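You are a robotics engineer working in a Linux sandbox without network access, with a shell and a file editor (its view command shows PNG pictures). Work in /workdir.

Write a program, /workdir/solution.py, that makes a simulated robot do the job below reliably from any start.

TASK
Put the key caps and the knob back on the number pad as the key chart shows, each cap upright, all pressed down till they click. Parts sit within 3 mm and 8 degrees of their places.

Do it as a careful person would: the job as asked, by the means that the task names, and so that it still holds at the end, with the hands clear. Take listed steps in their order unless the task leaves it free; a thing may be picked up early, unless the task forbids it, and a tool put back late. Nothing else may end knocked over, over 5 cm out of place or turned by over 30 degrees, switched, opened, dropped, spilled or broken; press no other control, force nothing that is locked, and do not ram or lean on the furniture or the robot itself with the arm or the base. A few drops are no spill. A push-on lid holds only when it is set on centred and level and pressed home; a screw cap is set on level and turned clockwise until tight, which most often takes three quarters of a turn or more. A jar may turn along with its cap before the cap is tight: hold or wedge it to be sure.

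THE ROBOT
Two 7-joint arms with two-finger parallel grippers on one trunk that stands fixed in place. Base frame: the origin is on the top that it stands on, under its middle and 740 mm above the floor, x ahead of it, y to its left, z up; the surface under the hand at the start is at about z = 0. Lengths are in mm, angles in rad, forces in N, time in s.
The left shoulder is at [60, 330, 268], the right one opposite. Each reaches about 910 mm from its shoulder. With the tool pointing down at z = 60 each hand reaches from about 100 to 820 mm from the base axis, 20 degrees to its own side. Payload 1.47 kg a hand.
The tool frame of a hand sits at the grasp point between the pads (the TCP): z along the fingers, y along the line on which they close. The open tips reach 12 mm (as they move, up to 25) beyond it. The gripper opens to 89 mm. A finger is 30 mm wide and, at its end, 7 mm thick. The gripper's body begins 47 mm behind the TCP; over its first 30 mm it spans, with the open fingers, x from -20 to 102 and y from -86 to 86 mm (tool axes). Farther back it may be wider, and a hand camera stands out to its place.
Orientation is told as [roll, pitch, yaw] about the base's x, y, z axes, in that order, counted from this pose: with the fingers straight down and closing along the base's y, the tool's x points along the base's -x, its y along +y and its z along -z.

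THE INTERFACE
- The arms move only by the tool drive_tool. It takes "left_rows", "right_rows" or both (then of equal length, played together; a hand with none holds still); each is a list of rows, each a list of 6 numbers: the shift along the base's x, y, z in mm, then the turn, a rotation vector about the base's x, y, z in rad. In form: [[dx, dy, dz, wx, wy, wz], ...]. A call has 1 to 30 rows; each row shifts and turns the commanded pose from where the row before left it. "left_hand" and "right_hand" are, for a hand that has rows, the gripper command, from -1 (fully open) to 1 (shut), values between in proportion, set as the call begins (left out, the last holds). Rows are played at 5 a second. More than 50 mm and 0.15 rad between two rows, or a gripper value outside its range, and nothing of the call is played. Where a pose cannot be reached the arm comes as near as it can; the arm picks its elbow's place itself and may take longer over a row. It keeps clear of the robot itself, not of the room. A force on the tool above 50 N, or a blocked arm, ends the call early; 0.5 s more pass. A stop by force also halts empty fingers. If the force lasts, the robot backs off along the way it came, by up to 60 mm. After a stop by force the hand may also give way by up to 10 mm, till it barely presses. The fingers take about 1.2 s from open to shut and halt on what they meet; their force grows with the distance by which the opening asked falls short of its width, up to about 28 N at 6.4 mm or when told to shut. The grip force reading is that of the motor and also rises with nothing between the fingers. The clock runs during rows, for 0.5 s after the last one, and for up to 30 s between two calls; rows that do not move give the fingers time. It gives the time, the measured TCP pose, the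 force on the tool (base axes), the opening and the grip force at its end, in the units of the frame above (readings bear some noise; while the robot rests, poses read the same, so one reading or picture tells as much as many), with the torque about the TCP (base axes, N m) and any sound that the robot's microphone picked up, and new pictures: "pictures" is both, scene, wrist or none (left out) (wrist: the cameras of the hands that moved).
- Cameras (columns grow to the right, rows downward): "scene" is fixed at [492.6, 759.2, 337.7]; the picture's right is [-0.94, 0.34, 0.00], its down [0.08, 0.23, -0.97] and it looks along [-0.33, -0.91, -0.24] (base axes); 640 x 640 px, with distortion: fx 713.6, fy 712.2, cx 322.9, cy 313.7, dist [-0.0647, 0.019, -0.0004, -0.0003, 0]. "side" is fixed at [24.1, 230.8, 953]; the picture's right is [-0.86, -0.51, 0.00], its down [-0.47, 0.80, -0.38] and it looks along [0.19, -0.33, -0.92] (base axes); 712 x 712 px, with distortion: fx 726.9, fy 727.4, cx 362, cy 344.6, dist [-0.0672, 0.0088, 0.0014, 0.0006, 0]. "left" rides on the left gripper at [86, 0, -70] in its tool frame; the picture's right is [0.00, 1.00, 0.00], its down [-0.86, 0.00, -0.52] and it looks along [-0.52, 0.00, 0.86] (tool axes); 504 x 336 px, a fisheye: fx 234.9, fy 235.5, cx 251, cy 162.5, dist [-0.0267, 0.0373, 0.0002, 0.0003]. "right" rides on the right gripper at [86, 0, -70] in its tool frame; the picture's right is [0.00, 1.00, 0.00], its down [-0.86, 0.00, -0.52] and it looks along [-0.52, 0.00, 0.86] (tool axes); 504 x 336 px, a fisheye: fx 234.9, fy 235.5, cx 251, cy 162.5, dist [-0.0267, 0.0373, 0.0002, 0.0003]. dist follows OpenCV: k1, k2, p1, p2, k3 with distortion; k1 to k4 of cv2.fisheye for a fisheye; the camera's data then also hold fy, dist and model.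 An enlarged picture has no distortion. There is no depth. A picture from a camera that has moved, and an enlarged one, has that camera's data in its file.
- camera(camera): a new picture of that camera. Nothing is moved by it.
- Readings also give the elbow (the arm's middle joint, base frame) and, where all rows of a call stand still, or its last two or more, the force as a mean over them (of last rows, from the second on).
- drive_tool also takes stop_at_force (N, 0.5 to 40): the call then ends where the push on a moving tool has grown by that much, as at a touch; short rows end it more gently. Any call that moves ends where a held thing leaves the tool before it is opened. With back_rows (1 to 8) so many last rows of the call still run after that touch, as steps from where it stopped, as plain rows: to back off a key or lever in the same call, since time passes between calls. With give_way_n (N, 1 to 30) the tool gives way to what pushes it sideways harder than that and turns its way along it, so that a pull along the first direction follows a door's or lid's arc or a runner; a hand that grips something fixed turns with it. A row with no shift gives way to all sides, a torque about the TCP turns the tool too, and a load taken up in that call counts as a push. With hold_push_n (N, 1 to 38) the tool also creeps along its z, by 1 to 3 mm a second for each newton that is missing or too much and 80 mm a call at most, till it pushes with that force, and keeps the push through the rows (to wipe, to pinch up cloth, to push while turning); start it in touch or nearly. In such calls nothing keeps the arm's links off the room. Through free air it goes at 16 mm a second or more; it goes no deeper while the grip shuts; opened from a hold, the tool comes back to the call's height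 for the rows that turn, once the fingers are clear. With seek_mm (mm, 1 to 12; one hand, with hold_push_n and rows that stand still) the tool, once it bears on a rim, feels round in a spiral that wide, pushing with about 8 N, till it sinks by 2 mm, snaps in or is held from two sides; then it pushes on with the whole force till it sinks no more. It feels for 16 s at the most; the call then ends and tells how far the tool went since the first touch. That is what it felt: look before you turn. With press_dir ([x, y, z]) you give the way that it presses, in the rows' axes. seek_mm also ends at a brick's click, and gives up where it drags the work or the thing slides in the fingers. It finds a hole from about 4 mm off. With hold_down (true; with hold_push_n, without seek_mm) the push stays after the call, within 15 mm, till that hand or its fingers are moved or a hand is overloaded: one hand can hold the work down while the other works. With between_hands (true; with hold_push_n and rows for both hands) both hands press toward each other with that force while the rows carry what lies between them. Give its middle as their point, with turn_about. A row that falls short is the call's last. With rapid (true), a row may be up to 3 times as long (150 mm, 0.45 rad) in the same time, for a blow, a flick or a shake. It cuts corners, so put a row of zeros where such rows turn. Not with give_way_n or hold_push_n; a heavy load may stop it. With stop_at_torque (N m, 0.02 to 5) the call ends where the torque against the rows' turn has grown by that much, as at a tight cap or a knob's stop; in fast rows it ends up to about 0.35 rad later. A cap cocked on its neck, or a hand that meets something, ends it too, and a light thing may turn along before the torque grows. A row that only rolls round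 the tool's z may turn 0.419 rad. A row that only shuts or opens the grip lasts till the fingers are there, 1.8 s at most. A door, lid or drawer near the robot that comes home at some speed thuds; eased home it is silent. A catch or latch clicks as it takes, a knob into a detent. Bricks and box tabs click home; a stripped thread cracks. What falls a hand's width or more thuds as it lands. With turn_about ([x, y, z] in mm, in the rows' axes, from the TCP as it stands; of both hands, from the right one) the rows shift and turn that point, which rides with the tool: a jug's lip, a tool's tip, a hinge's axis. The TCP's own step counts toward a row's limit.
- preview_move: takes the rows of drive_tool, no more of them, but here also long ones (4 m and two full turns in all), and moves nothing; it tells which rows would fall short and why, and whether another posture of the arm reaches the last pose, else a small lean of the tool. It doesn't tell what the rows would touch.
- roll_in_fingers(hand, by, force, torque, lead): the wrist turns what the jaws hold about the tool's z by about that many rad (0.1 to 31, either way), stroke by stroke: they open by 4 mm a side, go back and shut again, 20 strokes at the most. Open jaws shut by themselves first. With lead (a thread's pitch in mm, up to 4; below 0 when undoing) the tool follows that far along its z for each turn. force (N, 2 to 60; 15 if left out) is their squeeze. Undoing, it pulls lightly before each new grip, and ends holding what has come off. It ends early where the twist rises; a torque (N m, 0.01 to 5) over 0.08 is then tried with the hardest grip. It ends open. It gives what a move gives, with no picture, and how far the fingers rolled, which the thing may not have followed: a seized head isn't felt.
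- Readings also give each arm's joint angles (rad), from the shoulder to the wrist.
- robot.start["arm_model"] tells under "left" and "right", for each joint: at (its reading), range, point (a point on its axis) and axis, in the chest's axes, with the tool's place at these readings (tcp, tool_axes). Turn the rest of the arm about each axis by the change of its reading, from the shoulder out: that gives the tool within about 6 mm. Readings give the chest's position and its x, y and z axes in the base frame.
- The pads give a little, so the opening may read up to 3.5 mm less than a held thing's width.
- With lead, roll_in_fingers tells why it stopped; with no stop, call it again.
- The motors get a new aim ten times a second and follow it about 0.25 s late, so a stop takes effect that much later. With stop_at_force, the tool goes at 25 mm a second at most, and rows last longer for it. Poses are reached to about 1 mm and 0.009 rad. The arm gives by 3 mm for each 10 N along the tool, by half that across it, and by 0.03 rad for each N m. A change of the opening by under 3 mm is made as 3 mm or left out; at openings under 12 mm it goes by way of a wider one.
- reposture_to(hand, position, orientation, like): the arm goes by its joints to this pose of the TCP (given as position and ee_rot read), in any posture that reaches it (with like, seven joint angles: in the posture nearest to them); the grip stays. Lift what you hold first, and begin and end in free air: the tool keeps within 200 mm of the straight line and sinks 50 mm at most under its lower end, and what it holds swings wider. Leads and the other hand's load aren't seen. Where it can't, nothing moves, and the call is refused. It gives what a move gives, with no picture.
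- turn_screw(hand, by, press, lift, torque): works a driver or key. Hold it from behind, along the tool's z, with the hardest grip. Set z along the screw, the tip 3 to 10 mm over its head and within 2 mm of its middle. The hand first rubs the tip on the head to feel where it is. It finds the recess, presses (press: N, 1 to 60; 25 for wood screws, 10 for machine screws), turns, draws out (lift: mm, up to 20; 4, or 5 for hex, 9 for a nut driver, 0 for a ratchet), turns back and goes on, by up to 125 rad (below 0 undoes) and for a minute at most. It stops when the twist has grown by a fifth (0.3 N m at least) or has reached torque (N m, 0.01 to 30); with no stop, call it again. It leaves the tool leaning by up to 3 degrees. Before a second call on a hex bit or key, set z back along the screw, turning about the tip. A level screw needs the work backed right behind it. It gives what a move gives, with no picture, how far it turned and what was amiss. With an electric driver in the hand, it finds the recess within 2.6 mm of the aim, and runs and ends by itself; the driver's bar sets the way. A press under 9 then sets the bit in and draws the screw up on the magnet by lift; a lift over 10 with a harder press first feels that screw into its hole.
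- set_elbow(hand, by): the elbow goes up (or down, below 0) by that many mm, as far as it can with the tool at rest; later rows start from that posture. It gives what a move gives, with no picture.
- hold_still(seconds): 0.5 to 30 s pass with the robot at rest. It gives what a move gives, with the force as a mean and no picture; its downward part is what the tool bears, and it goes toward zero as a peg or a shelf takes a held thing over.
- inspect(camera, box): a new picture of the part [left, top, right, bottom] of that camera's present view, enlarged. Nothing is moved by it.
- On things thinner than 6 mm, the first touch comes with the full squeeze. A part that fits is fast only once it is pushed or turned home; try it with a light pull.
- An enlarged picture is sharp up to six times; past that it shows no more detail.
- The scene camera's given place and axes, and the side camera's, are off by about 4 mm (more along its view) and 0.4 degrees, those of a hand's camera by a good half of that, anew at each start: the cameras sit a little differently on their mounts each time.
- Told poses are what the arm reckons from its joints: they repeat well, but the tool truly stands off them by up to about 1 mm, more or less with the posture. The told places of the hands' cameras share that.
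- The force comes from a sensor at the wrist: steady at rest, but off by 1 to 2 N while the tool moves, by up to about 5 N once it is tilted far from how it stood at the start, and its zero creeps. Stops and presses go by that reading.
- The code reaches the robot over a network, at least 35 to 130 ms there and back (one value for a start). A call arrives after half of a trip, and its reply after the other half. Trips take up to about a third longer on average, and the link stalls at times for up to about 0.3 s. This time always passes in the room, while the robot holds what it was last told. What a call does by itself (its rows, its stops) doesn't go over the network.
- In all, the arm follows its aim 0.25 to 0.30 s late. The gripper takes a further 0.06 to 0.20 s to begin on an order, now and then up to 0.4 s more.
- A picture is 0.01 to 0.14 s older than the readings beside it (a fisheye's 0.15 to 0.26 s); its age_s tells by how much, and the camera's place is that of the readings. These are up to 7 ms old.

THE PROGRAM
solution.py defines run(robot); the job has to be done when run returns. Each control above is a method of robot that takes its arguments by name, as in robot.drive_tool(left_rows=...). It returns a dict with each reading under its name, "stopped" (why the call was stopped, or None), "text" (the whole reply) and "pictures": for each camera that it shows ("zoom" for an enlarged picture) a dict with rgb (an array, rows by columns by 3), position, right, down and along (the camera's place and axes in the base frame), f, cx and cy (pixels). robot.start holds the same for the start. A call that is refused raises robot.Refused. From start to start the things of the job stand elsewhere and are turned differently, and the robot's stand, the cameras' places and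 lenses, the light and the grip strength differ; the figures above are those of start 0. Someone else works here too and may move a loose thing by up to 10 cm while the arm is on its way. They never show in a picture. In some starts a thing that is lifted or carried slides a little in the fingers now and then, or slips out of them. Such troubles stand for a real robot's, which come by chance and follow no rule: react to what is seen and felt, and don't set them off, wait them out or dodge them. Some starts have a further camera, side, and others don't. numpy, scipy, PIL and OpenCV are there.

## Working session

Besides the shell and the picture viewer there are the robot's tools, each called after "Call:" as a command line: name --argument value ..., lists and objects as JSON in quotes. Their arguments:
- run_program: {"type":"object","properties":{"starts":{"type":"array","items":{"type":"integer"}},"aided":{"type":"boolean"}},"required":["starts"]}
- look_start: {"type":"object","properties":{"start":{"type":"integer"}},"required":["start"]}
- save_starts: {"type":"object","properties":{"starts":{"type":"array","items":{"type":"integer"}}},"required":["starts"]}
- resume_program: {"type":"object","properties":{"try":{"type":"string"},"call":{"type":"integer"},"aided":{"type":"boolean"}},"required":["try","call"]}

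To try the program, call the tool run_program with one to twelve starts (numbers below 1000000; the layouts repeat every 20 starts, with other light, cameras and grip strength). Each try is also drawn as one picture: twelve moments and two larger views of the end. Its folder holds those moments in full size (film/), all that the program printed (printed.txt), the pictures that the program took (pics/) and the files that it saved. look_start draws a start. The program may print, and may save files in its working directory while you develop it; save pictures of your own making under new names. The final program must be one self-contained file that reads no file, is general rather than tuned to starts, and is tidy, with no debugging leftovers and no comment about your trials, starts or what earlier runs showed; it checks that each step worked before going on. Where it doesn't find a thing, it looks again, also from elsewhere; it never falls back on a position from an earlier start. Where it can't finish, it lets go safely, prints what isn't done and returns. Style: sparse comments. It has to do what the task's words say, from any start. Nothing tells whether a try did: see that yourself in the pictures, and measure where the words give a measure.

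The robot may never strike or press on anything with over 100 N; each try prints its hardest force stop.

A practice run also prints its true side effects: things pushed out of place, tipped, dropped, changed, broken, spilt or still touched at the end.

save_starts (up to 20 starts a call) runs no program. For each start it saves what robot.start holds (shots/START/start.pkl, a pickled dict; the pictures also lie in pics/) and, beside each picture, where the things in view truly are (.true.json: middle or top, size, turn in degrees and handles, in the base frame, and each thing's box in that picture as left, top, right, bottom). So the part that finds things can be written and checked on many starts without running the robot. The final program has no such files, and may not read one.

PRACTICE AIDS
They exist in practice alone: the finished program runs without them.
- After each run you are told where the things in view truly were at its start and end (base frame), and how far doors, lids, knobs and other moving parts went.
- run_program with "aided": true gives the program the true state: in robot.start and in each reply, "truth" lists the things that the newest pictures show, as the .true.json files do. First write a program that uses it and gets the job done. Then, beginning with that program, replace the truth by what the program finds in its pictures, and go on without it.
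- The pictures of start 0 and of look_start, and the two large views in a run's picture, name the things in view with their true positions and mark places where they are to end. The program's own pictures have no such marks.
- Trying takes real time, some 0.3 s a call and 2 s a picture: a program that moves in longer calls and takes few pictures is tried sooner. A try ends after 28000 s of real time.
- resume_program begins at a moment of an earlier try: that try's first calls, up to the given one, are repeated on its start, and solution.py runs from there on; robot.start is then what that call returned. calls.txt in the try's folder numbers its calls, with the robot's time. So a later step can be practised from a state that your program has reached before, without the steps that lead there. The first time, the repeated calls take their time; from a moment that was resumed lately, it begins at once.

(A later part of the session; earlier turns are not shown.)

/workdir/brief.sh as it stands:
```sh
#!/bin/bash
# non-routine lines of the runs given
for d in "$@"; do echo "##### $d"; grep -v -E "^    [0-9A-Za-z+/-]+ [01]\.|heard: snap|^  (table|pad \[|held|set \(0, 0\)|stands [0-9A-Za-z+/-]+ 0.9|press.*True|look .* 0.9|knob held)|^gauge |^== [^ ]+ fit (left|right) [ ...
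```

Call:
run_program --starts '[41,42,44,45,46,48,49,51,53,54,57,59]'

```text
start 41: the program ran to its end; ended at 1075 s after 703 calls; force stops 0; side effects: none; picture: runs/023_start41/film.png
truly, at the start (base frame, mm): number pad middle [302.0, 87.0, 15.0], turned -104.0 degrees; volume knob middle [487.0, -78.0, 9.0], turned 27.0 degrees; key cap middle [349.0, -3.0, 7.0], turned -75.0 degrees; key cap middle [190.0, 51.0, 7.0], turned -57.0 degrees; key cap middle [353.0, 241.0, 7.0], turned 172.0 degrees; key cap middle [350.0, 332.0, 7.0], turned -107.0 degrees; key cap middle [371.0, -51.0, 7.0], turned -166.0 degrees; key cap middle [313.0, -118.0, 7.0], turned -17.0 degrees; key cap middle [358.0, 290.0, 7.0], turned -147.0 degrees; key cap middle [301.0, 190.0, 7.0], turned -77.0 degrees; long key cap middle [429.0, -166.0, 7.0], turned -37.0 degrees; key cap middle [212.0, 199.0, 7.0], turned 43.0 degrees; key cap middle [251.0, -17.0, 7.0], turned 1.0 degrees; key cap middle [211.0, 294.0, 7.0], turned 139.0 degrees; key cap middle [374.0, 193.0, 7.0], turned -83.0 degrees; key cap middle [195.0, 94.0, 7.0], turned 164.0 degrees
truly, at the end (base frame, mm): number pad middle [303.0, 89.0, 15.0], turned -104.0 degrees; volume knob middle [348.0, 48.0, 27.0], turned -75.0 degrees; key cap middle [362.0, 104.0, 25.0], turned -104.0 degrees; key cap middle [340.0, 109.0, 25.0], turned -104.0 degrees; key cap middle [336.0, 91.0, 25.0], turned -105.0 degrees; key cap middle [331.0, 72.0, 25.0], turned -104.0 degrees; key cap middle [327.0, 54.0, 25.0], turned -104.0 degrees; key cap middle [322.0, 114.0, 25.0], turned -101.0 degrees; key cap middle [317.0, 95.0, 25.0], turned -103.0 degrees; key cap middle [313.0, 77.0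, 25.0], turned -104.0 degrees; long key cap middle [299.0, 60.0, 25.0], turned -104.0 degrees; key cap middle [303.0, 118.0, 25.0], turned -102.0 degrees; key cap middle [299.0, 100.0, 25.0], turned -104.0 degrees; key cap middle [294.0, 81.0, 25.0], turned -103.0 degrees; key cap middle [285.0, 123.0, 25.0], turned -104.0 degrees; key cap middle [280.0, 104.0, 25.0], turned -104.0 degrees
All parts are seated.

start 42: the program ran to its end; ended at 1017 s after 734 calls; force stops 0; side effects: none; picture: runs/023_start42/film.png
truly, at the start (base frame, mm): number pad middle [313.0, -14.0, 15.0], turned -82.0 degrees; volume knob middle [491.0, -23.0, 9.0], turned 127.0 degrees; key cap middle [367.0, -104.0, 7.0], turned -126.0 degrees; key cap middle [207.0, -69.0, 7.0], turned -57.0 degrees; key cap middle [467.0, 123.0, 7.0], turned -124.0 degrees; key cap middle [349.0, 239.0, 7.0], turned -80.0 degrees; key cap middle [452.0, -60.0, 7.0], turned -144.0 degrees; key cap middle [245.0, -114.0, 7.0], turned -45.0 degrees; key cap middle [342.0, 156.0, 7.0], turned -175.0 degrees; key cap middle [316.0, 93.0, 7.0], turned -43.0 degrees; long key cap middle [420.0, -239.0, 7.0], turned -60.0 degrees; key cap middle [118.0, 83.0, 7.0], turned -76.0 degrees; key cap middle [216.0, -154.0, 7.0], turned -32.0 degrees; key cap middle [167.0, 115.0, 7.0], turned 135.0 degrees; key cap middle [440.0, -19.0, 7.0], turned 48.0 degrees; key cap middle [145.0, -46.0, 7.0], turned -19.0 degrees
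truly, at the end (base frame, mm): number pad middle [313.0, -14.0, 15.0], turned -82.0 degrees; volume knob middle [370.0, -35.0, 27.0], turned 146.0 degrees; key cap middle [362.0, 22.0, 25.0], turned -82.0 degrees; key cap middle [340.0, 19.0, 25.0], turned -82.0 degrees; key cap middle [343.0, 0.0, 25.0], turned -81.0 degrees; key cap middle [345.0, -19.0, 25.0], turned -80.0 degrees; key cap middle [348.0, -38.0, 25.0], turned -82.0 degrees; key cap middle [321.0, 16.0, 25.0], turned -83.0 degrees; key cap middle [324.0, -3.0, 25.0], turned -82.0 degrees; key cap middle [327.0, -22.0, 25.0], turned -83.0 degrees; long key cap middle [320.0, -42.0, 25.0], turned -82.0 degrees; key cap middle [302.0, 13.0, 25.0], turned -81.0 degrees; key cap middle [305.0, -6.0, 25.0], turned -84.0 degrees; key cap middle [308.0, -25.0, 25.0], turned -84.0 degrees; key cap middle [283.0, 10.0, 25.0], turned -83.0 degrees; key cap middle [286.0, -8.0, 25.0], turned -81.0 degrees
All parts are seated.

start 44: the program ran to its end; ended at 1023 s after 729 calls; force stops 0; side effects: none; picture: runs/023_start44/film.png
truly, at the start (base frame, mm): number pad middle [272.0, -16.0, 15.0], turned -85.0 degrees; volume knob middle [382.0, -13.0, 9.0], turned -168.0 degrees; key cap middle [380.0, -128.0, 7.0], turned -116.0 degrees; key cap middle [252.0, -111.0, 7.0], turned -39.0 degrees; key cap middle [397.0, 100.0, 7.0], turned -157.0 degrees; key cap middle [358.0, 260.0, 7.0], turned -74.0 degrees; key cap middle [386.0, -203.0, 7.0], turned 169.0 degrees; key cap middle [222.0, -164.0, 7.0], turned 4.0 degrees; key cap middle [198.0, 102.0, 7.0], turned -148.0 degrees; key cap middle [384.0, 51.0, 7.0], turned -97.0 degrees; long key cap middle [396.0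, -253.0, 7.0], turned -80.0 degrees; key cap middle [101.0, 144.0, 7.0], turned 49.0 degrees; key cap middle [394.0, -53.0, 7.0], turned 2.0 degrees; key cap middle [154.0, 191.0, 7.0], turned -43.0 degrees; key cap middle [291.0, 72.0, 7.0], turned -95.0 degrees; key cap middle [299.0, 147.0, 7.0], turned -163.0 degrees
truly, at the end (base frame, mm): number pad middle [272.0, -15.0, 15.0], turned -84.0 degrees; volume knob middle [328.0, -39.0, 27.0], turned -164.0 degrees; key cap middle [322.0, 18.0, 25.0], turned -84.0 degrees; key cap middle [300.0, 16.0, 25.0], turned -85.0 degrees; key cap middle [302.0, -3.0, 25.0], turned -84.0 degrees; key cap middle [304.0, -22.0, 25.0], turned -84.0 degrees; key cap middle [306.0, -41.0, 25.0], turned -85.0 degrees; key cap middle [281.0, 14.0, 25.0], turned -84.0 degrees; key cap middle [283.0, -5.0, 25.0], turned -85.0 degrees; key cap middle [285.0, -24.0, 25.0], turned -86.0 degrees; long key cap middle [278.0, -44.0, 25.0], turned -82.0 degrees; key cap middle [262.0, 12.0, 25.0], turned -86.0 degrees; key cap middle [264.0, -7.0, 25.0], turned -83.0 degrees; key cap middle [266.0, -26.0, 25.0], turned -84.0 degrees; key cap middle [243.0, 11.0, 25.0], turned -86.0 degrees; key cap middle [245.0, -8.0, 25.0], turned -85.0 degrees
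All parts are seated.

start 45: the program ran to its end; ended at 1018 s after 669 calls; force stops 0; side effects: none; picture: runs/023_start45/film.png
truly, at the start (base frame, mm): number pad middle [274.0, 91.0, 15.0], turned -110.0 degrees; volume knob middle [387.0, -75.0, 9.0], turned -166.0 degrees; key cap middle [399.0, 56.0, 7.0], turned -128.0 degrees; key cap middle [160.0, 96.0, 7.0], turned -76.0 degrees; key cap middle [394.0, 215.0, 7.0], turned 109.0 degrees; key cap middle [293.0, 233.0, 7.0], turned -81.0 degrees; key cap middle [349.0, -74.0, 7.0], turned -152.0 degrees; key cap middle [163.0, -24.0, 7.0], turned -9.0 degrees; key cap middle [340.0, 247.0, 7.0], turned 170.0 degrees; key cap middle [255.0, 217.0, 7.0], turned -46.0 degrees; long key cap middle [365.0, -127.0, 7.0], turned -71.0 degrees; key cap middle [49.0, 204.0, 7.0], turned 95.0 degrees; key cap middle [233.0, -52.0, 7.0], turned -18.0 degrees; key cap middle [146.0, 227.0, 7.0], turned -18.0 degrees; key cap middle [318.0, 190.0, 7.0], turned 94.0 degrees; key cap middle [153.0, 168.0, 7.0], turned 71.0 degrees
truly, at the end (base frame, mm): number pad middle [274.0, 92.0, 15.0], turned -110.0 degrees; volume knob middle [315.0, 46.0, 27.0], turned 27.0 degrees; key cap middle [335.0, 100.0, 25.0], turned -110.0 degrees; key cap middle [314.0, 108.0, 25.0], turned -110.0 degrees; key cap middle [307.0, 90.0, 25.0], turned -110.0 degrees; key cap middle [301.0, 72.0, 25.0], turned -110.0 degrees; key cap middle [294.0, 54.0, 25.0], turned -111.0 degrees; key cap middle [296.0, 114.0, 25.0], turned -110.0 degrees; key cap middle [289.0, 96.0, 25.0], turned -110.0 degrees; key cap middle [283.0, 78.0, 25.0], turned -109.0 degrees; long key cap middle [267.0,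 64.0, 25.0], turned -110.0 degrees; key cap middle [278.0, 121.0, 25.0], turned -110.0 degrees; key cap middle [272.0, 103.0, 25.0], turned -108.0 degrees; key cap middle [265.0, 85.0, 25.0], turned -111.0 degrees; key cap middle [260.0, 127.0, 25.0], turned -109.0 degrees; key cap middle [254.0, 109.0, 25.0], turned -110.0 degrees
All parts are seated.

start 46: the program ran to its end; ended at 1121 s after 780 calls; force stops 0; side effects: none; picture: runs/023_start46/film.png
truly, at the start (base frame, mm): number pad middle [302.0, 6.0, 15.0], turned -95.0 degrees; volume knob middle [442.0, -149.0, 9.0], turned -162.0 degrees; key cap middle [431.0, -52.0, 7.0], turned -124.0 degrees; key cap middle [222.0, -114.0, 7.0], turned -110.0 degrees; key cap middle [411.0, 69.0, 7.0], turned 139.0 degrees; key cap middle [457.0, 192.0, 7.0], turned -131.0 degrees; key cap middle [348.0, -203.0, 7.0], turned -20.0 degrees; key cap middle [198.0, -71.0, 7.0], turned -50.0 degrees; key cap middle [244.0, 187.0, 7.0], turned -175.0 degrees; key cap middle [275.0, 96.0, 7.0], turned -74.0 degrees; long key cap middle [336.0, -285.0, 7.0], turned -56.0 degrees; key cap middle [191.0, 228.0, 7.0], turned -21.0 degrees; key cap middle [253.0, -180.0, 7.0], turned 13.0 degrees; key cap middle [383.0, 168.0, 7.0], turned -172.0 degrees; key cap middle [314.0, 147.0, 7.0], turned -112.0 degrees; key cap middle [217.0, 112.0, 7.0], turned 152.0 degrees
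truly, at the end (base frame, mm): number pad middle [302.0, 6.0, 15.0], turned -95.0 degrees; volume knob middle [353.0, -27.0, 27.0], turned 122.0 degrees; key cap middle [358.0, 30.0, 25.0], turned -95.0 degrees; key cap middle [336.0, 32.0, 25.0], turned -94.0 degrees; key cap middle [335.0, 13.0, 25.0], turned -94.0 degrees; key cap middle [333.0, -6.0, 25.0], turned -95.0 degrees; key cap middle [331.0, -25.0, 25.0], turned -95.0 degrees; key cap middle [317.0, 34.0, 25.0], turned -96.0 degrees; key cap middle [316.0, 15.0, 25.0], turned -96.0 degrees; key cap middle [314.0, -4.0, 25.0], turned -97.0 degrees; long key cap middle [303.0, -22.0, 25.0], turned -95.0 degrees; key cap middle [298.0, 35.0, 25.0], turned -95.0 degrees; key cap middle [297.0, 16.0, 25.0], turned -96.0 degrees; key cap middle [295.0, -3.0, 25.0], turned -95.0 degrees; key cap middle [279.0, 37.0, 25.0], turned -95.0 degrees; key cap middle [278.0, 18.0, 25.0], turned -95.0 degrees
All parts are seated.

start 48: the program ran to its end; ended at 955 s after 654 calls; force stops 0; side effects: none; picture: runs/023_start48/film.png
truly, at the start (base frame, mm): number pad middle [336.0, 6.0, 15.0], turned -95.0 degrees; volume knob middle [338.0, -119.0, 9.0], turned 88.0 degrees; key cap middle [376.0, -85.0, 7.0], turned 16.0 degrees; key cap middle [262.0, -118.0, 7.0], turned -87.0 degrees; key cap middle [352.0, 140.0, 7.0], turned 149.0 degrees; key cap middle [428.0, 198.0, 7.0], turned -105.0 degrees; key cap middle [409.0, -164.0, 7.0], turned -166.0 degrees; key cap middle [288.0, -228.0, 7.0], turned -19.0 degrees; key cap middle [291.0, 146.0, 7.0], turned 177.0 degrees; key cap middle [220.0, 51.0, 7.0], turned -71.0 degrees; long key cap middle [402.0, -279.0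, 7.0], turned -36.0 degrees; key cap middle [222.0, 195.0, 7.0], turned -137.0 degrees; key cap middle [311.0, -165.0, 7.0], turned -37.0 degrees; key cap middle [364.0, 225.0, 7.0], turned 122.0 degrees; key cap middle [442.0, 54.0, 7.0], turned -98.0 degrees; key cap middle [327.0, 95.0, 7.0], turned -167.0 degrees
truly, at the end (base frame, mm): number pad middle [316.0, 29.0, 15.0], turned -96.0 degrees; volume knob middle [366.0, -5.0, 27.0], turned 75.0 degrees; key cap middle [372.0, 52.0, 25.0], turned -96.0 degrees; key cap middle [350.0, 54.0, 25.0], turned -97.0 degrees; key cap middle [348.0, 35.0, 25.0], turned -96.0 degrees; key cap middle [346.0, 16.0, 25.0], turned -96.0 degrees; key cap middle [344.0, -3.0, 25.0], turned -96.0 degrees; key cap middle [331.0, 56.0, 25.0], turned -96.0 degrees; key cap middle [329.0, 37.0, 25.0], turned -96.0 degrees; key cap middle [327.0, 18.0, 25.0], turned -96.0 degrees; long key cap middle [316.0, 0.0, 25.0], turned -95.0 degrees; key cap middle [312.0, 58.0, 25.0], turned -97.0 degrees; key cap middle [310.0, 39.0, 25.0], turned -97.0 degrees; key cap middle [308.0, 20.0, 25.0], turned -94.0 degrees; key cap middle [293.0, 60.0, 25.0], turned -96.0 degrees; key cap middle [291.0, 41.0, 25.0], turned -95.0 degrees
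All parts are seated.

start 49: the program ran to its end; ended at 852 s after 616 calls; force stops 0; side effects: none; picture: runs/023_start49/film.png
truly, at the start (base frame, mm): number pad middle [340.0, -22.0, 15.0], turned -75.0 degrees; volume knob middle [428.0, -184.0, 9.0], turned 159.0 degrees; key cap middle [341.0, -133.0, 7.0], turned -103.0 degrees; key cap middle [199.0, -69.0, 7.0], turned -43.0 degrees; key cap middle [437.0, 161.0, 7.0], turned 170.0 degrees; key cap middle [409.0, 256.0, 7.0], turned 63.0 degrees; key cap middle [258.0, -214.0, 7.0], turned -148.0 degrees; key cap middle [262.0, -168.0, 7.0], turned -35.0 degrees; key cap middle [311.0, 150.0, 7.0], turned -142.0 degrees; key cap middle [228.0, 35.0, 7.0], turned -68.0 degrees; long key cap middle [408.0, -134.0, 7.0], turned -87.0 degrees; key cap middle [154.0, 218.0, 7.0], turned 60.0 degrees; key cap middle [202.0, -180.0, 7.0], turned 14.0 degrees; key cap middle [178.0, 154.0, 7.0], turned -88.0 degrees; key cap middle [377.0, 82.0, 7.0], turned 49.0 degrees; key cap middle [238.0, 90.0, 7.0], turned -175.0 degrees
truly, at the end (base frame, mm): number pad middle [340.0, -22.0, 15.0], turned -75.0 degrees; volume knob middle [400.0, -35.0, 27.0], turned -11.0 degrees; key cap middle [385.0, 20.0, 25.0], turned -75.0 degrees; key cap middle [363.0, 14.0, 25.0], turned -74.0 degrees; key cap middle [368.0, -5.0, 25.0], turned -75.0 degrees; key cap middle [373.0, -23.0, 25.0], turned -75.0 degrees; key cap middle [378.0, -41.0, 25.0], turned -74.0 degrees; key cap middle [345.0, 9.0, 25.0], turned -74.0 degrees; key cap middle [350.0, -10.0, 25.0], turned -73.0 degrees; key cap middle [355.0, -28.0, 25.0], turned -74.0 degrees; long key cap middle [351.0, -49.0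, 25.0], turned -74.0 degrees; key cap middle [327.0, 4.0, 25.0], turned -75.0 degrees; key cap middle [332.0, -15.0, 25.0], turned -76.0 degrees; key cap middle [337.0, -33.0, 25.0], turned -75.0 degrees; key cap middle [308.0, -1.0, 25.0], turned -73.0 degrees; key cap middle [313.0, -20.0, 25.0], turned -75.0 degrees
All parts are seated.

start 51: the program ran to its end; ended at 1152 s after 813 calls; force stops 0; side effects: none; picture: runs/023_start51/film.png
truly, at the start (base frame, mm): number pad middle [277.0, -80.0, 15.0], turned -81.0 degrees; volume knob middle [395.0, -137.0, 9.0], turned -142.0 degrees; key cap middle [436.0, -93.0, 7.0], turned -72.0 degrees; key cap middle [186.0, -168.0, 7.0], turned -88.0 degrees; key cap middle [443.0, 108.0, 7.0], turned -171.0 degrees; key cap middle [231.0, 193.0, 7.0], turned -81.0 degrees; key cap middle [396.0, -179.0, 7.0], turned 175.0 degrees; key cap middle [251.0, -215.0, 7.0], turned -31.0 degrees; key cap middle [419.0, -13.0, 7.0], turned -177.0 degrees; key cap middle [351.0, 67.0, 7.0], turned -72.0 degrees; long key cap middle [432.0, -310.0, 7.0], turned -96.0 degrees; key cap middle [222.0, 155.0, 7.0], turned -86.0 degrees; key cap middle [338.0, -229.0, 7.0], turned -8.0 degrees; key cap middle [331.0, 113.0, 7.0], turned -175.0 degrees; key cap middle [365.0, 17.0, 7.0], turned -76.0 degrees; key cap middle [296.0, 7.0, 7.0], turned 164.0 degrees
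truly, at the end (base frame, mm): number pad middle [276.0, -79.0, 15.0], turned -81.0 degrees; volume knob middle [334.0, -99.0, 27.0], turned -6.0 degrees; key cap middle [325.0, -43.0, 25.0], turned -81.0 degrees; key cap middle [303.0, -46.0, 25.0], turned -81.0 degrees; key cap middle [306.0, -65.0, 25.0], turned -79.0 degrees; key cap middle [309.0, -84.0, 25.0], turned -81.0 degrees; key cap middle [312.0, -103.0, 25.0], turned -81.0 degrees; key cap middle [284.0, -49.0, 25.0], turned -81.0 degrees; key cap middle [287.0, -68.0, 25.0], turned -81.0 degrees; key cap middle [290.0, -87.0, 25.0], turned -83.0 degrees; long key cap middle [284.0, -107.0, 25.0], turned -80.0 degrees; key cap middle [265.0, -52.0, 25.0], turned -81.0 degrees; key cap middle [268.0, -71.0, 25.0], turned -81.0 degrees; key cap middle [271.0, -90.0, 25.0], turned -81.0 degrees; key cap middle [246.0, -55.0, 25.0], turned -81.0 degrees; key cap middle [249.0, -74.0, 25.0], turned -79.0 degrees
All parts are seated.

start 53: the program ran to its end; ended at 1034 s after 746 calls; force stops 0; side effects: none; picture: runs/023_start53/film.png
truly, at the start (base frame, mm): number pad middle [344.0, -56.0, 15.0], turned -110.0 degrees; volume knob middle [410.0, -191.0, 9.0], turned 82.0 degrees; key cap middle [370.0, -172.0, 7.0], turned -92.0 degrees; key cap middle [171.0, -107.0, 7.0], turned -69.0 degrees; key cap middle [396.0, 99.0, 7.0], turned 139.0 degrees; key cap middle [332.0, 198.0, 7.0], turned -104.0 degrees; key cap middle [322.0, -259.0, 7.0], turned -145.0 degrees; key cap middle [126.0, -162.0, 7.0], turned -38.0 degrees; key cap middle [177.0, 47.0, 7.0], turned -171.0 degrees; key cap middle [342.0, 80.0, 7.0], turned -109.0 degrees; long key cap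 middle [377.0, -277.0, 7.0], turned -59.0 degrees; key cap middle [246.0, 181.0, 7.0], turned 39.0 degrees; key cap middle [310.0, -218.0, 7.0], turned -14.0 degrees; key cap middle [298.0, 122.0, 7.0], turned -174.0 degrees; key cap middle [345.0, 122.0, 7.0], turned -122.0 degrees; key cap middle [232.0, -33.0, 7.0], turned 156.0 degrees
truly, at the end (base frame, mm): number pad middle [344.0, -55.0, 15.0], turned -110.0 degrees; volume knob middle [385.0, -100.0, 27.0], turned -31.0 degrees; key cap middle [404.0, -47.0, 25.0], turned -110.0 degrees; key cap middle [384.0, -39.0, 25.0], turned -110.0 degrees; key cap middle [377.0, -57.0, 25.0], turned -110.0 degrees; key cap middle [371.0, -75.0, 25.0], turned -111.0 degrees; key cap middle [364.0, -93.0, 25.0], turned -111.0 degrees; key cap middle [366.0, -33.0, 25.0], turned -111.0 degrees; key cap middle [359.0, -51.0, 25.0], turned -110.0 degrees; key cap middle [353.0, -69.0, 25.0], turned -109.0 degrees; long key cap middle [337.0, -83.0, 25.0], turned -109.0 degrees; key cap middle [348.0, -26.0, 25.0], turned -108.0 degrees; key cap middle [341.0, -44.0, 25.0], turned -108.0 degrees; key cap middle [335.0, -62.0, 25.0], turned -109.0 degrees; key cap middle [330.0, -20.0, 25.0], turned -110.0 degrees; key cap middle [323.0, -38.0, 25.0], turned -109.0 degrees
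All parts are seated.

start 54: the program ran to its end; ended at 852 s after 652 calls; force stops 0; side effects: none; picture: runs/023_start54/film.png
truly, at the start (base frame, mm): number pad middle [325.0, -15.0, 15.0], turned -97.0 degrees; volume knob middle [380.0, -176.0, 9.0], turned 85.0 degrees; key cap middle [423.0, -113.0, 7.0], turned -78.0 degrees; key cap middle [203.0, -37.0, 7.0], turned -77.0 degrees; key cap middle [425.0, 170.0, 7.0], turned 142.0 degrees; key cap middle [433.0, 129.0, 7.0], turned -134.0 degrees; key cap middle [339.0, -162.0, 7.0], turned 153.0 degrees; key cap middle [215.0, -180.0, 7.0], turned -22.0 degrees; key cap middle [211.0, 117.0, 7.0], turned -152.0 degrees; key cap middle [328.0, 135.0, 7.0], turned -77.0 degrees; long key cap middle [370.0, -287.0, 7.0], turned -79.0 degrees; key cap middle [122.0, 72.0, 7.0], turned 162.0 degrees; key cap middle [338.0, -117.0, 7.0], turned 5.0 degrees; key cap middle [333.0, 227.0, 7.0], turned -164.0 degrees; key cap middle [378.0, 133.0, 7.0], turned -102.0 degrees; key cap middle [341.0, 97.0, 7.0], turned 156.0 degrees
truly, at the end (base frame, mm): number pad middle [324.0, -14.0, 15.0], turned -97.0 degrees; volume knob middle [374.0, -50.0, 27.0], turned 75.0 degrees; key cap middle [381.0, 7.0, 25.0], turned -97.0 degrees; key cap middle [359.0, 10.0, 25.0], turned -97.0 degrees; key cap middle [357.0, -9.0, 25.0], turned -97.0 degrees; key cap middle [355.0, -28.0, 25.0], turned -97.0 degrees; key cap middle [352.0, -47.0, 25.0], turned -98.0 degrees; key cap middle [341.0, 12.0, 25.0], turned -98.0 degrees; key cap middle [338.0, -6.0, 25.0], turned -97.0 degrees; key cap middle [336.0, -25.0, 25.0], turned -98.0 degrees; long key cap middle [324.0, -43.0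, 25.0], turned -98.0 degrees; key cap middle [322.0, 15.0, 25.0], turned -99.0 degrees; key cap middle [319.0, -4.0, 25.0], turned -97.0 degrees; key cap middle [317.0, -23.0, 25.0], turned -99.0 degrees; key cap middle [303.0, 17.0, 25.0], turned -98.0 degrees; key cap middle [300.0, -2.0, 25.0], turned -97.0 degrees
All parts are seated.

start 57: the program ran to its end; ended at 867 s after 614 calls; force stops 0; side effects: none; picture: runs/023_start57/film.png
truly, at the start (base frame, mm): number pad middle [293.0, -4.0, 15.0], turned -115.0 degrees; volume knob middle [401.0, -143.0, 9.0], turned 78.0 degrees; key cap middle [430.0, 8.0, 7.0], turned -51.0 degrees; key cap middle [146.0, -43.0, 7.0], turned -65.0 degrees; key cap middle [427.0, 121.0, 7.0], turned 155.0 degrees; key cap middle [247.0, 215.0, 7.0], turned -97.0 degrees; key cap middle [422.0, -89.0, 7.0], turned -151.0 degrees; key cap middle [345.0, -127.0, 7.0], turned 23.0 degrees; key cap middle [365.0, 113.0, 7.0], turned 171.0 degrees; key cap middle [293.0, 106.0, 7.0], turned -59.0 degrees; long key cap middle [370.0, -232.0, 7.0], turned -91.0 degrees; key cap middle [157.0, 201.0, 7.0], turned -100.0 degrees; key cap middle [415.0, -51.0, 7.0], turned 5.0 degrees; key cap middle [384.0, 167.0, 7.0], turned 176.0 degrees; key cap middle [422.0, 71.0, 7.0], turned -58.0 degrees; key cap middle [177.0, 52.0, 7.0], turned -156.0 degrees
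truly, at the end (base frame, mm): number pad middle [293.0, -3.0, 15.0], turned -115.0 degrees; volume knob middle [330.0, -52.0, 27.0], turned -174.0 degrees; key cap middle [354.0, 0.0, 25.0], turned -115.0 degrees; key cap middle [334.0, 9.0, 25.0], turned -115.0 degrees; key cap middle [326.0, -8.0, 25.0], turned -115.0 degrees; key cap middle [318.0, -25.0, 25.0], turned -115.0 degrees; key cap middle [310.0, -43.0, 25.0], turned -114.0 degrees; key cap middle [316.0, 17.0, 25.0], turned -115.0 degrees; key cap middle [308.0, 0.0, 25.0], turned -115.0 degrees; key cap middle [300.0, -17.0, 25.0], turned -115.0 degrees; long key cap middle [284.0, -30.0, 25.0], turned -114.0 degrees; key cap middle [299.0, 25.0, 25.0], turned -113.0 degrees; key cap middle [291.0, 8.0, 25.0], turned -115.0 degrees; key cap middle [283.0, -9.0, 25.0], turned -114.0 degrees; key cap middle [282.0, 33.0, 25.0], turned -113.0 degrees; key cap middle [274.0, 16.0, 25.0], turned -115.0 degrees
All parts are seated.

start 59: the program ran to its end; ended at 914 s after 671 calls; force stops 0; side effects: none; picture: runs/023_start59/film.png
truly, at the start (base frame, mm): number pad middle [324.0, 43.0, 15.0], turned -94.0 degrees; volume knob middle [410.0, -90.0, 9.0], turned 70.0 degrees; key cap middle [400.0, -40.0, 7.0], turned -78.0 degrees; key cap middle [182.0, -25.0, 7.0], turned -91.0 degrees; key cap middle [358.0, 205.0, 7.0], turned 25.0 degrees; key cap middle [261.0, 249.0, 7.0], turned -88.0 degrees; key cap middle [338.0, -141.0, 7.0], turned 172.0 degrees; key cap middle [192.0, -135.0, 7.0], turned -1.0 degrees; key cap middle [295.0, 200.0, 7.0], turned -165.0 degrees; key cap middle [420.0, 121.0, 7.0], turned -91.0 degrees; long key cap middle [384.0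, -171.0, 7.0], turned -94.0 degrees; key cap middle [187.0, 234.0, 7.0], turned -44.0 degrees; key cap middle [350.0, -42.0, 7.0], turned 6.0 degrees; key cap middle [383.0, 257.0, 7.0], turned 126.0 degrees; key cap middle [330.0, 143.0, 7.0], turned -133.0 degrees; key cap middle [153.0, 67.0, 7.0], turned 173.0 degrees
truly, at the end (base frame, mm): number pad middle [324.0, 45.0, 15.0], turned -95.0 degrees; volume knob middle [375.0, 12.0, 27.0], turned -70.0 degrees; key cap middle [380.0, 69.0, 25.0], turned -95.0 degrees; key cap middle [358.0, 70.0, 25.0], turned -92.0 degrees; key cap middle [357.0, 51.0, 25.0], turned -94.0 degrees; key cap middle [355.0, 32.0, 25.0], turned -100.0 degrees; key cap middle [353.0, 13.0, 25.0], turned -95.0 degrees; key cap middle [339.0, 72.0, 25.0], turned -97.0 degrees; key cap middle [338.0, 53.0, 25.0], turned -97.0 degrees; key cap middle [336.0, 34.0, 25.0], turned -93.0 degrees; long key cap middle [325.0, 16.0, 25.0], turned -95.0 degrees; key cap middle [320.0, 74.0, 25.0], turned -95.0 degrees; key cap middle [319.0, 55.0, 25.0], turned -96.0 degrees; key cap middle [317.0, 36.0, 25.0], turned -93.0 degrees; key cap middle [301.0, 75.0, 25.0], turned -95.0 degrees; key cap middle [300.0, 56.0, 25.0], turned -95.0 degrees
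All parts are seated.
```

```bash
cd /workdir; W=125 ./brief.sh runs/023_start4* | grep -v -E "no view|^outline|^pad \[|^gauged|^chart|^read|^found|^ knob 0\.[6-9]|^ took|weak"
```

```text
##### runs/023_start41
TROUBLE Esc the grip missed [349.8 -1.6 38.8] 12.4
== - fit left 11.117 [ 0.88 0.24 0. 2.1 -0. 0.8 -2.01] 1 230.8
TROUBLE 9 the fingers did not get down beside it [301. 193.1 25.2] 27.6
TROUBLE 9 the fingers did not get down beside it [301.7 192.4 25.4] 26.9
== 9 shift right 16.333 [ 1.13 0.44 0. 1.77 -0. 0.93 -0.67] [302.27 186.09 26.5 ] 18.0 615.4
 put down 9 0.0 3.113 [ 0.34 0.08 -0.07] [275.42 -20.03 9.42] tilt 0.573
 reposture off [ 1.02 -0.01 0. 2.42 -0. 0.73 -0.84] [ 1.89 -0.01 -0.87 2.42 -0.01 0.73 -0.83]
== x shift right 22.279 [ 1.14 0.81 0. 1.23 0.04 0.85 -0.15] [354.92 330.81 29.43] 18.0 862.5
 put down x 0.25 2.919 [-0.32 0.26 -0.04] [274.6 -19.85 7.36] tilt 0.562
 shape knob [486. -76. 14.] 3 0.775 [488.34 -76.43 7.97] tilt 4.757
== knob shift right 31.015 [0.42 0.09 0. 2.33 0.72 0.58 1.57] [485.99 -89.89 30.52] 16.655 970.1
 put down knob -0.45 7.377 [ 0.01 0.74 -0.3 ] [274.95 -19.29 9.05] tilt 0.052
 shape knob [276. -19. 14.] 4 0.771 [275.7 -18.17 7.5 ] tilt 0.321
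All parts are seated.
##### runs/023_start42
 ['stopped in row 11 (right hand): the held thing left the tool; the commanded pose is now the measured one'] [239.3 43.1 79.
TROUBLE 6 it slipped out of the fingers [239.3 43.1 79.7] 12.0
 shape 6 [233. 58. 14.] 4 0.609 [234.45 57.12 8.54] tilt 96.924
== 6 shift right 25.704 [ 1.28 0.04 0. 2.31 -0.32 0.86 -1.14] [225.22 62.15 29.43] 18.15 421.8
 put down 6 1.0 5.212 [ 0. -0.12 -0.78] [319.97 144.81 9.69] tilt 25.361
== 6 fit right 10.394 [ 1.07 0.37 0. 1.91 0. 0.86 -0. ] 1 458.6
 ['stopped in row 4 (right hand): the held thing left the tool; the commanded pose is now the measured one'] [440.7 -18.4 79.
TROUBLE 1 it slipped out of the fingers [440.7 -18.4 79.9] 11.5
TROUBLE 7 the grip missed [ 244.8 -115. 39.1] 12.0
 shape knob [491. -23. 14.] 4 0.811 [492.02 -22.9 8.1 ] tilt 0.502
All parts are seated.
##### runs/023_start44
 ['stopped in row 18 (right hand): the held thing left the tool; the commanded pose is now the measured one'] [358.4 57.4 80.
TROUBLE / it slipped out of the fingers [358.4 57.4 80.2] 12.3
 shape / [310. 69. 14.] 4 0.727 [310.35 68.05 7.44] tilt 95.714
== / shift right 44.985 [0.92 0.27 0. 1.96 0.19 1.1 0.64] [320.71 69.86 36.75] 18.078 175.4
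 ['stopped in row 2 (right hand): the held thing left the tool; the commanded pose is now the measured one'] [321.6 70.4 38.8
TROUBLE / the grip missed [321.6 70.4 38.8] 8.0
 shape / [312. 67. 14.] 4 0.738 [311.23 66.24 7.26] tilt 95.728
== / shift left 53.256 [ 0.73 -0.04 0. 2.36 0.16 1.04 0.48] [315.88 65.53 37.49] 20.002 82.0
TROUBLE / the grip missed [317.3 64.2 39.5] 6.5
 shape / [310. 73. 14.] 4 0.711 [310.86 71.56 7.33] tilt 95.727
== / shift left 47.47 [ 0.68 -0.07 0. 2.39 0.21 1. 0.65] [321.33 72.51 36.01] 18.146 275.6
 put down / 1.0 18.831 [-0.14 0.14 -0.08] [ 274.87 -199.87 10.01] tilt 24.222
 shape knob [383. -13. 14.] 4 0.784 [383.27 -13.37 8.16] tilt 3.948
All parts are seated.
##### runs/023_start45
== 4 shift right 49.34 [1.53 0.21 0. 2.16 0.3 0.61 2.17] [ 59.47 195.25 29.37] 24.358 589.7
 put down 4 -0.25 4.859 [-0.11 0.22 0.09] [319.88 190.15 7.4 ] tilt 0.308
== 6 shift right 21.133 [1.4 0.42 0. 1.8 0. 0.92 1.73] [153.9 224.08 26.5 ] 18.0 706.0
 put down 6 0.0 4.535 [0.09 0.84 0.15] [260.06 -19.27 7.41] tilt 0.417
== Del shift right 32.154 [1.44 0.21 0. 2.17 0.25 0.57 2.38] [110.09 196.84 29.41] 21.92 783.0
 put down Del -0.25 5.706 [ 0.45 1.19 -0.31] [230.44 -18.79 6.95] tilt 0.115
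== 0 shift left 19.333 [ 1.11 0.42 0. 1.8 -0. 0.92 0.4 ] [ 310.4 -174.89 25.71] 37.2 632.7
 put down 0 0.0 4.198 [ 1.17 -0.12 -0.4 ] [336.17 189.88 7.05] tilt 0.0
 shape knob [387. -74. 14.] 4 0.678 [387.41 -73.46 8.26] tilt 5.051
All parts are seated.
##### runs/023_start46
TROUBLE Esc the grip missed [430. -49.7 36.3] 12.1
== Esc shift right 21.131 [ 0.83 0.25 0. 2.05 -0. 0.84 -0.08] [402.84 44.08 26.5 ] 18.0 129.4
 put down Esc 0.0 4.024 [ 0.49 0.43 -0.1 ] [ 350.36 -109.59 7.25] tilt 0.362
 ['stopped in row 8 (right hand): the held thing left the tool; the commanded pose is now the measured one'] [259.5 103.5 80.
TROUBLE 4 it slipped out of the fingers [259.5 103.5 80.3] 7.8
 shape 4 [270. 91. 14.] 4 0.632 [269.55 90.22 6.96] tilt 94.031
== 4 shift right 27.955 [ 1.18 0.31 0. 1.93 -0.14 1.12 -0.46] [268.01 100.62 29.43] 18.033 434.3
 put down 4 1.0 7.266 [-0.28 0.06 0.78] [244.74 190.01 11.01] tilt 22.468
 ['stopped in row 13 (right hand): the held thing left the tool; the commanded pose is now the measured one'] [257.9 47.4 79.
TROUBLE 2 it slipped out of the fingers [257.9 47.4 79.8] 12.4
 shape 2 [156. 39. 14.] 4 0.656 [157.06 36.04 6.85] tilt 95.175
== 2 shift right 28.284 [1.3 0.07 0. 2.25 0.03 1.08 0.08] [160.81 45.86 29.43] 18.115 644.7
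 put down 2 1.0 7.062 [-0.32 -0.29 -0.74] [364.72 144.64 9.78] tilt 23.269
 shape knob [ 441. -150. 14.] 4 0.824 [ 442.28 -148.49 9.04] tilt 0.458
 stands Enter 0.898 [ 0.08 -0. 0. ] 0.006
All parts are seated.
##### runs/023_start48
 set (1.2, 0) [ 0.13 -1.91 24.19] False [-0.07 -1.91 16.79] home 21.71 [0. 0.2 0. ]
 set (-1.2, 0) [ 0.18 1.69 25. ] False [ 0.25 1.5 17.1 ] home 21.71 [-0.3 -0.1 0.5]
 set (0, 1.2) [-1.31 -0.29 23.87] False [-1.11 0.11 16.37] home 21.71 [-0.1 0.1 0.4]
 set (0, -1.2) [ 1.35 -0.04 24.19] False [ 1.12 -0.13 16.79] home 21.71 [0. 0.1 0.3]
 set (2.3, 0) [-0.3 -2.39 24.29] False [-0.5 -2.89 16.79] home 21.71 [0.1 0. 0.3]
 set (-2.3, 0) [ 0.2 2.31 25.09] False [-0. 1.91 17.29] home 21.71 [-0.1 0.1 0.3]
TROUBLE Esc it does not go onto its stem [389. 34.2 53.7] 14.4
 put down Esc 0.0 8.891 [-0.14 0.54 0.05] [229.91 115.56 7.65] tilt 0.308
== 2 shift left 27.185 [ 0.71 -0.23 0. 2.61 -0. 0.75 2.2 ] [327.01 100.31 26.48] 21.92 817.2
 put down 2 0.0 4.227 [ 0.43 0.42 -0.02] [335.41 145.32 7.33] tilt 0.418
 shape knob [ 335. -118. 14.] 4 0.721 [ 335.91 -118.65 7.58] tilt 0.991
All parts are seated.
##### runs/023_start49
 set (1.2, 0) [ 0.25 -1.72 24.49] True [ 0.05 -1.12 19.49] home 21.394 [-0.5 0.5 0.9]
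== Del fit left 12.108 [ 1.39 -0.36 0. 2.77 0. 0.73 1.69] 1 725.1
 shape knob [ 427. -186. 14.] 4 0.775 [ 427.96 -184.99 8.4 ] tilt 1.125
All parts are seated.
```

```bash
cd /workdir && W=125 ./brief.sh runs/023_start5* | grep -v -E "no view|^outline|^pad \[|^gauged|^chart|^read|^found|^ knob 0\.[6-9]|^ took|weak"
```

```text
##### runs/023_start51
TROUBLE Esc the grip missed [437.3 -93.5 36.2] 12.5
 ['stopped in row 3 (right hand): the held thing left the tool; the commanded pose is now the measured one'] [387.6 -76.3 72.
TROUBLE Esc it slipped out of the fingers [387.6 -76.3 72.9] 12.5
 ['stopped in row 7 (left hand): the held thing left the tool; the commanded pose is now the measured one'] [365.4 -35. 79.8]
TROUBLE 8 it slipped out of the fingers [365.4 -35. 79.8] 12.5
 shape 8 [ 417. -114. 14.] 4 0.7 [ 416.79 -116.01 6.76] tilt 178.942
== 8 shift left 72.944 [ 1.06 0.57 0. 1.57 -0.44 1.22 -0.98] [ 415.03 -118.25 30.52] 21.918 383.4
 put down 8 1.0 7.717 [-0.51 -0.31 4.03] [ 259.57 -200.4 24.52] tilt 96.182
 shape 8 [ 259. -198. 14.] 4 0.703 [ 259.05 -198.66 7.18] tilt 93.394
== 8 shift left 36.452 [ 1.29 0.55 0. 1.58 -0.21 1.18 -0.8 ] [ 256.36 -202.51 29.43] 18.114 431.1
 put down 8 1.0 7.446 [-0.14 -0.2 7.73] [ 259.92 -200.18 22.32] tilt 22.061
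== 8 fit left 10.405 [ 1.2 0.43 0. 1.82 0. 0.89 -0.96] 2 462.0
== Del fit right 13.851 [ 2.28 -0.08 -0.9 2.47 -0.1 0.72 -1.42] 3 811.2
== + shift right 18.455 [ 0.04 -0.16 0. 2.56 0. 0.75 1.73] [ 429.52 -315.41 25.71] 37.2 846.9
 put down + 0.0 3.789 [ 1.05 0.46 -0.1 ] [ 351.05 -199.54 7.17] tilt 0.0
== 0 shift left 63.269 [1.32 0.47 0. 1.79 0.6 0.81 1.53] [ 139.6 -270.45 29.57] 40.262 739.3
TROUBLE 0 the arm fell short [ 140.6 -271. 106.5] 47.7
== 0 shift left 63.22 [1.28 0.57 0. 1.61 0.53 1.03 1.29] [ 147.42 -272.21 29.83] 37.2 937.9
TROUBLE 0 the arm fell short [ 147.9 -272. 108.8] 44.8
== 0 shift left 80.318 [ 1.14 0.54 0. 1.84 1.27 1.05 -2.25] [ 147.64 -267.4 27.05] 40.262 958.7
TROUBLE 0 the arm fell short [ 148.6 -268.2 31.8] 38.1
== 0 shift left 92.846 [ 1.14 0.54 0. 1.84 1.26 1.05 -2.25] [ 150.4 -265.29 27.05] 40.262 991.5
 put down 0 1.0 6.428 [ 0.2 -0.72 0.81] [ 230.16 -200.76 8. ] tilt 0.278
 shape knob [ 393. -137. 14.] 4 0.817 [ 394.43 -137.06 8.24] tilt 2.971
 set (1.2, 0) [ 1.93 -0.64 31.78] True [ 1.13 0.36 24.78] home 23.5 [0.2 0.2 0.6]
 set (-1.2, 0) [-1.29 -0.8 31.98] True [-1.48 -0.42 25.58] home 23.5 [0.7 0.5 0.8]
 set (0, 1.2) [ 0.98 -1.49 31.78] True [ 0.38 -1.09 26.08] home 23.5 [0.3 0.8 1.2]
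 set (0, -1.2) [-0.76 0.9 32.98] True [-0.02 0.74 19.38] home 23.5 [0.3 0.6 2.1]
All parts are seated.
##### runs/023_start53
 ['stopped in row 2 (right hand): the held thing left the tool; the commanded pose is now the measured one'] [323.6 -37.6 60.
TROUBLE 2 it slipped out of the fingers [323.6 -37.6 60.9] 10.8
 shape 2 [342.22 -55.79 25. ] 4 0.566 [322.35 -38.28 26.65] tilt 3.966
 shape 2 [322.35 -38.28 26.65] 4 0.677 [322.27 -37.9 25.28] tilt 2.202
 reads 2 0.991
== 2 seat right 0.126 [ 0.84 -0.07 0. 2.49 -0. 0.72 1.18] 464.8
 ['stopped in row 9 (left hand): the held thing left the tool; the commanded pose is now the measured one'] [ 326.3 -119.5 80
TROUBLE 5 it slipped out of the fingers [ 326.3 -119.5 80.6] 12.3
 shape 5 [ 349. -122. 14.] 4 0.708 [ 347.66 -121.93 8.46] tilt 95.372
== 5 shift left 31.974 [0.95 0.26 0. 2.08 0.32 0.68 1.96] [ 347.32 -122.99 29.43] 18.181 729.1
 put down 5 1.0 23.497 [-0.36 0.4 -0.28] [ 334.66 -169.61 20.8 ] tilt 23.696
 ['stopped in row 4 (left hand): the held thing left the tool; the commanded pose is now the measured one'] [ 344. -324.1 79.
TROUBLE Enter it slipped out of the fingers [ 344. -324.1 79.3] 11.7
== Enter fit left 13.853 [1.16 1.08 0. 0.73 0. 1.34 1.2 ] 2 867.5
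 shape knob [ 410. -191. 14.] 4 0.729 [ 410.19 -189.92 8.34] tilt 6.306
All parts are seated.
##### runs/023_start54
TROUBLE - the grip missed [ 339.5 -162.7 36.4] 12.1
 shape knob [ 380. -179. 14.] 4 0.751 [ 379.87 -177.44 7.76] tilt 0.691
All parts are seated.
##### runs/023_start57
== 0 shift left 23.066 [1.3 0.51 0. 1.66 0.3 1. 1.37] [ 170.49 -249.8 28.67] 37.2 709.3
 put down 0 -0.25 3.376 [ 0.53 -0.35 0.02] [305.55 114.57 7.07] tilt 0.362
 shape knob [ 399. -145. 14.] 4 0.792 [ 400.28 -142.86 8.06] tilt 0.441
All parts are seated.
##### runs/023_start59
 reposture off [0.99 0. 0. 2.41 0. 0.73 1.08] [ 2.03 0.01 -1.04 2.4 0.02 0.74 1.07]
 reposture off [ 0.92 0. 0. 2.41 0. 0.73 -1.08] [ 1.83 0.01 -0.92 2.41 0.01 0.73 -1.08]
TROUBLE / the grip missed [358.4 203.6 36.8] 12.1
TROUBLE 7 the grip missed [ 192.1 -135.4 39.7] 11.7
 set (1.2, 0) [-0.87 -0.71 24.44] True [-0.87 -0.41 22.14] home 21.3 [0.3 0.5 0.5]
 set (-1.2, 0) [-0.25 1.78 24.64] True [-0.15 1.38 20.34] home 21.3 [ 0.5 -0.2 0.8]
 shape knob [411. -92. 14.] 4 0.732 [410.8 -91.77 8.38] tilt 6.511
All parts are seated.
```

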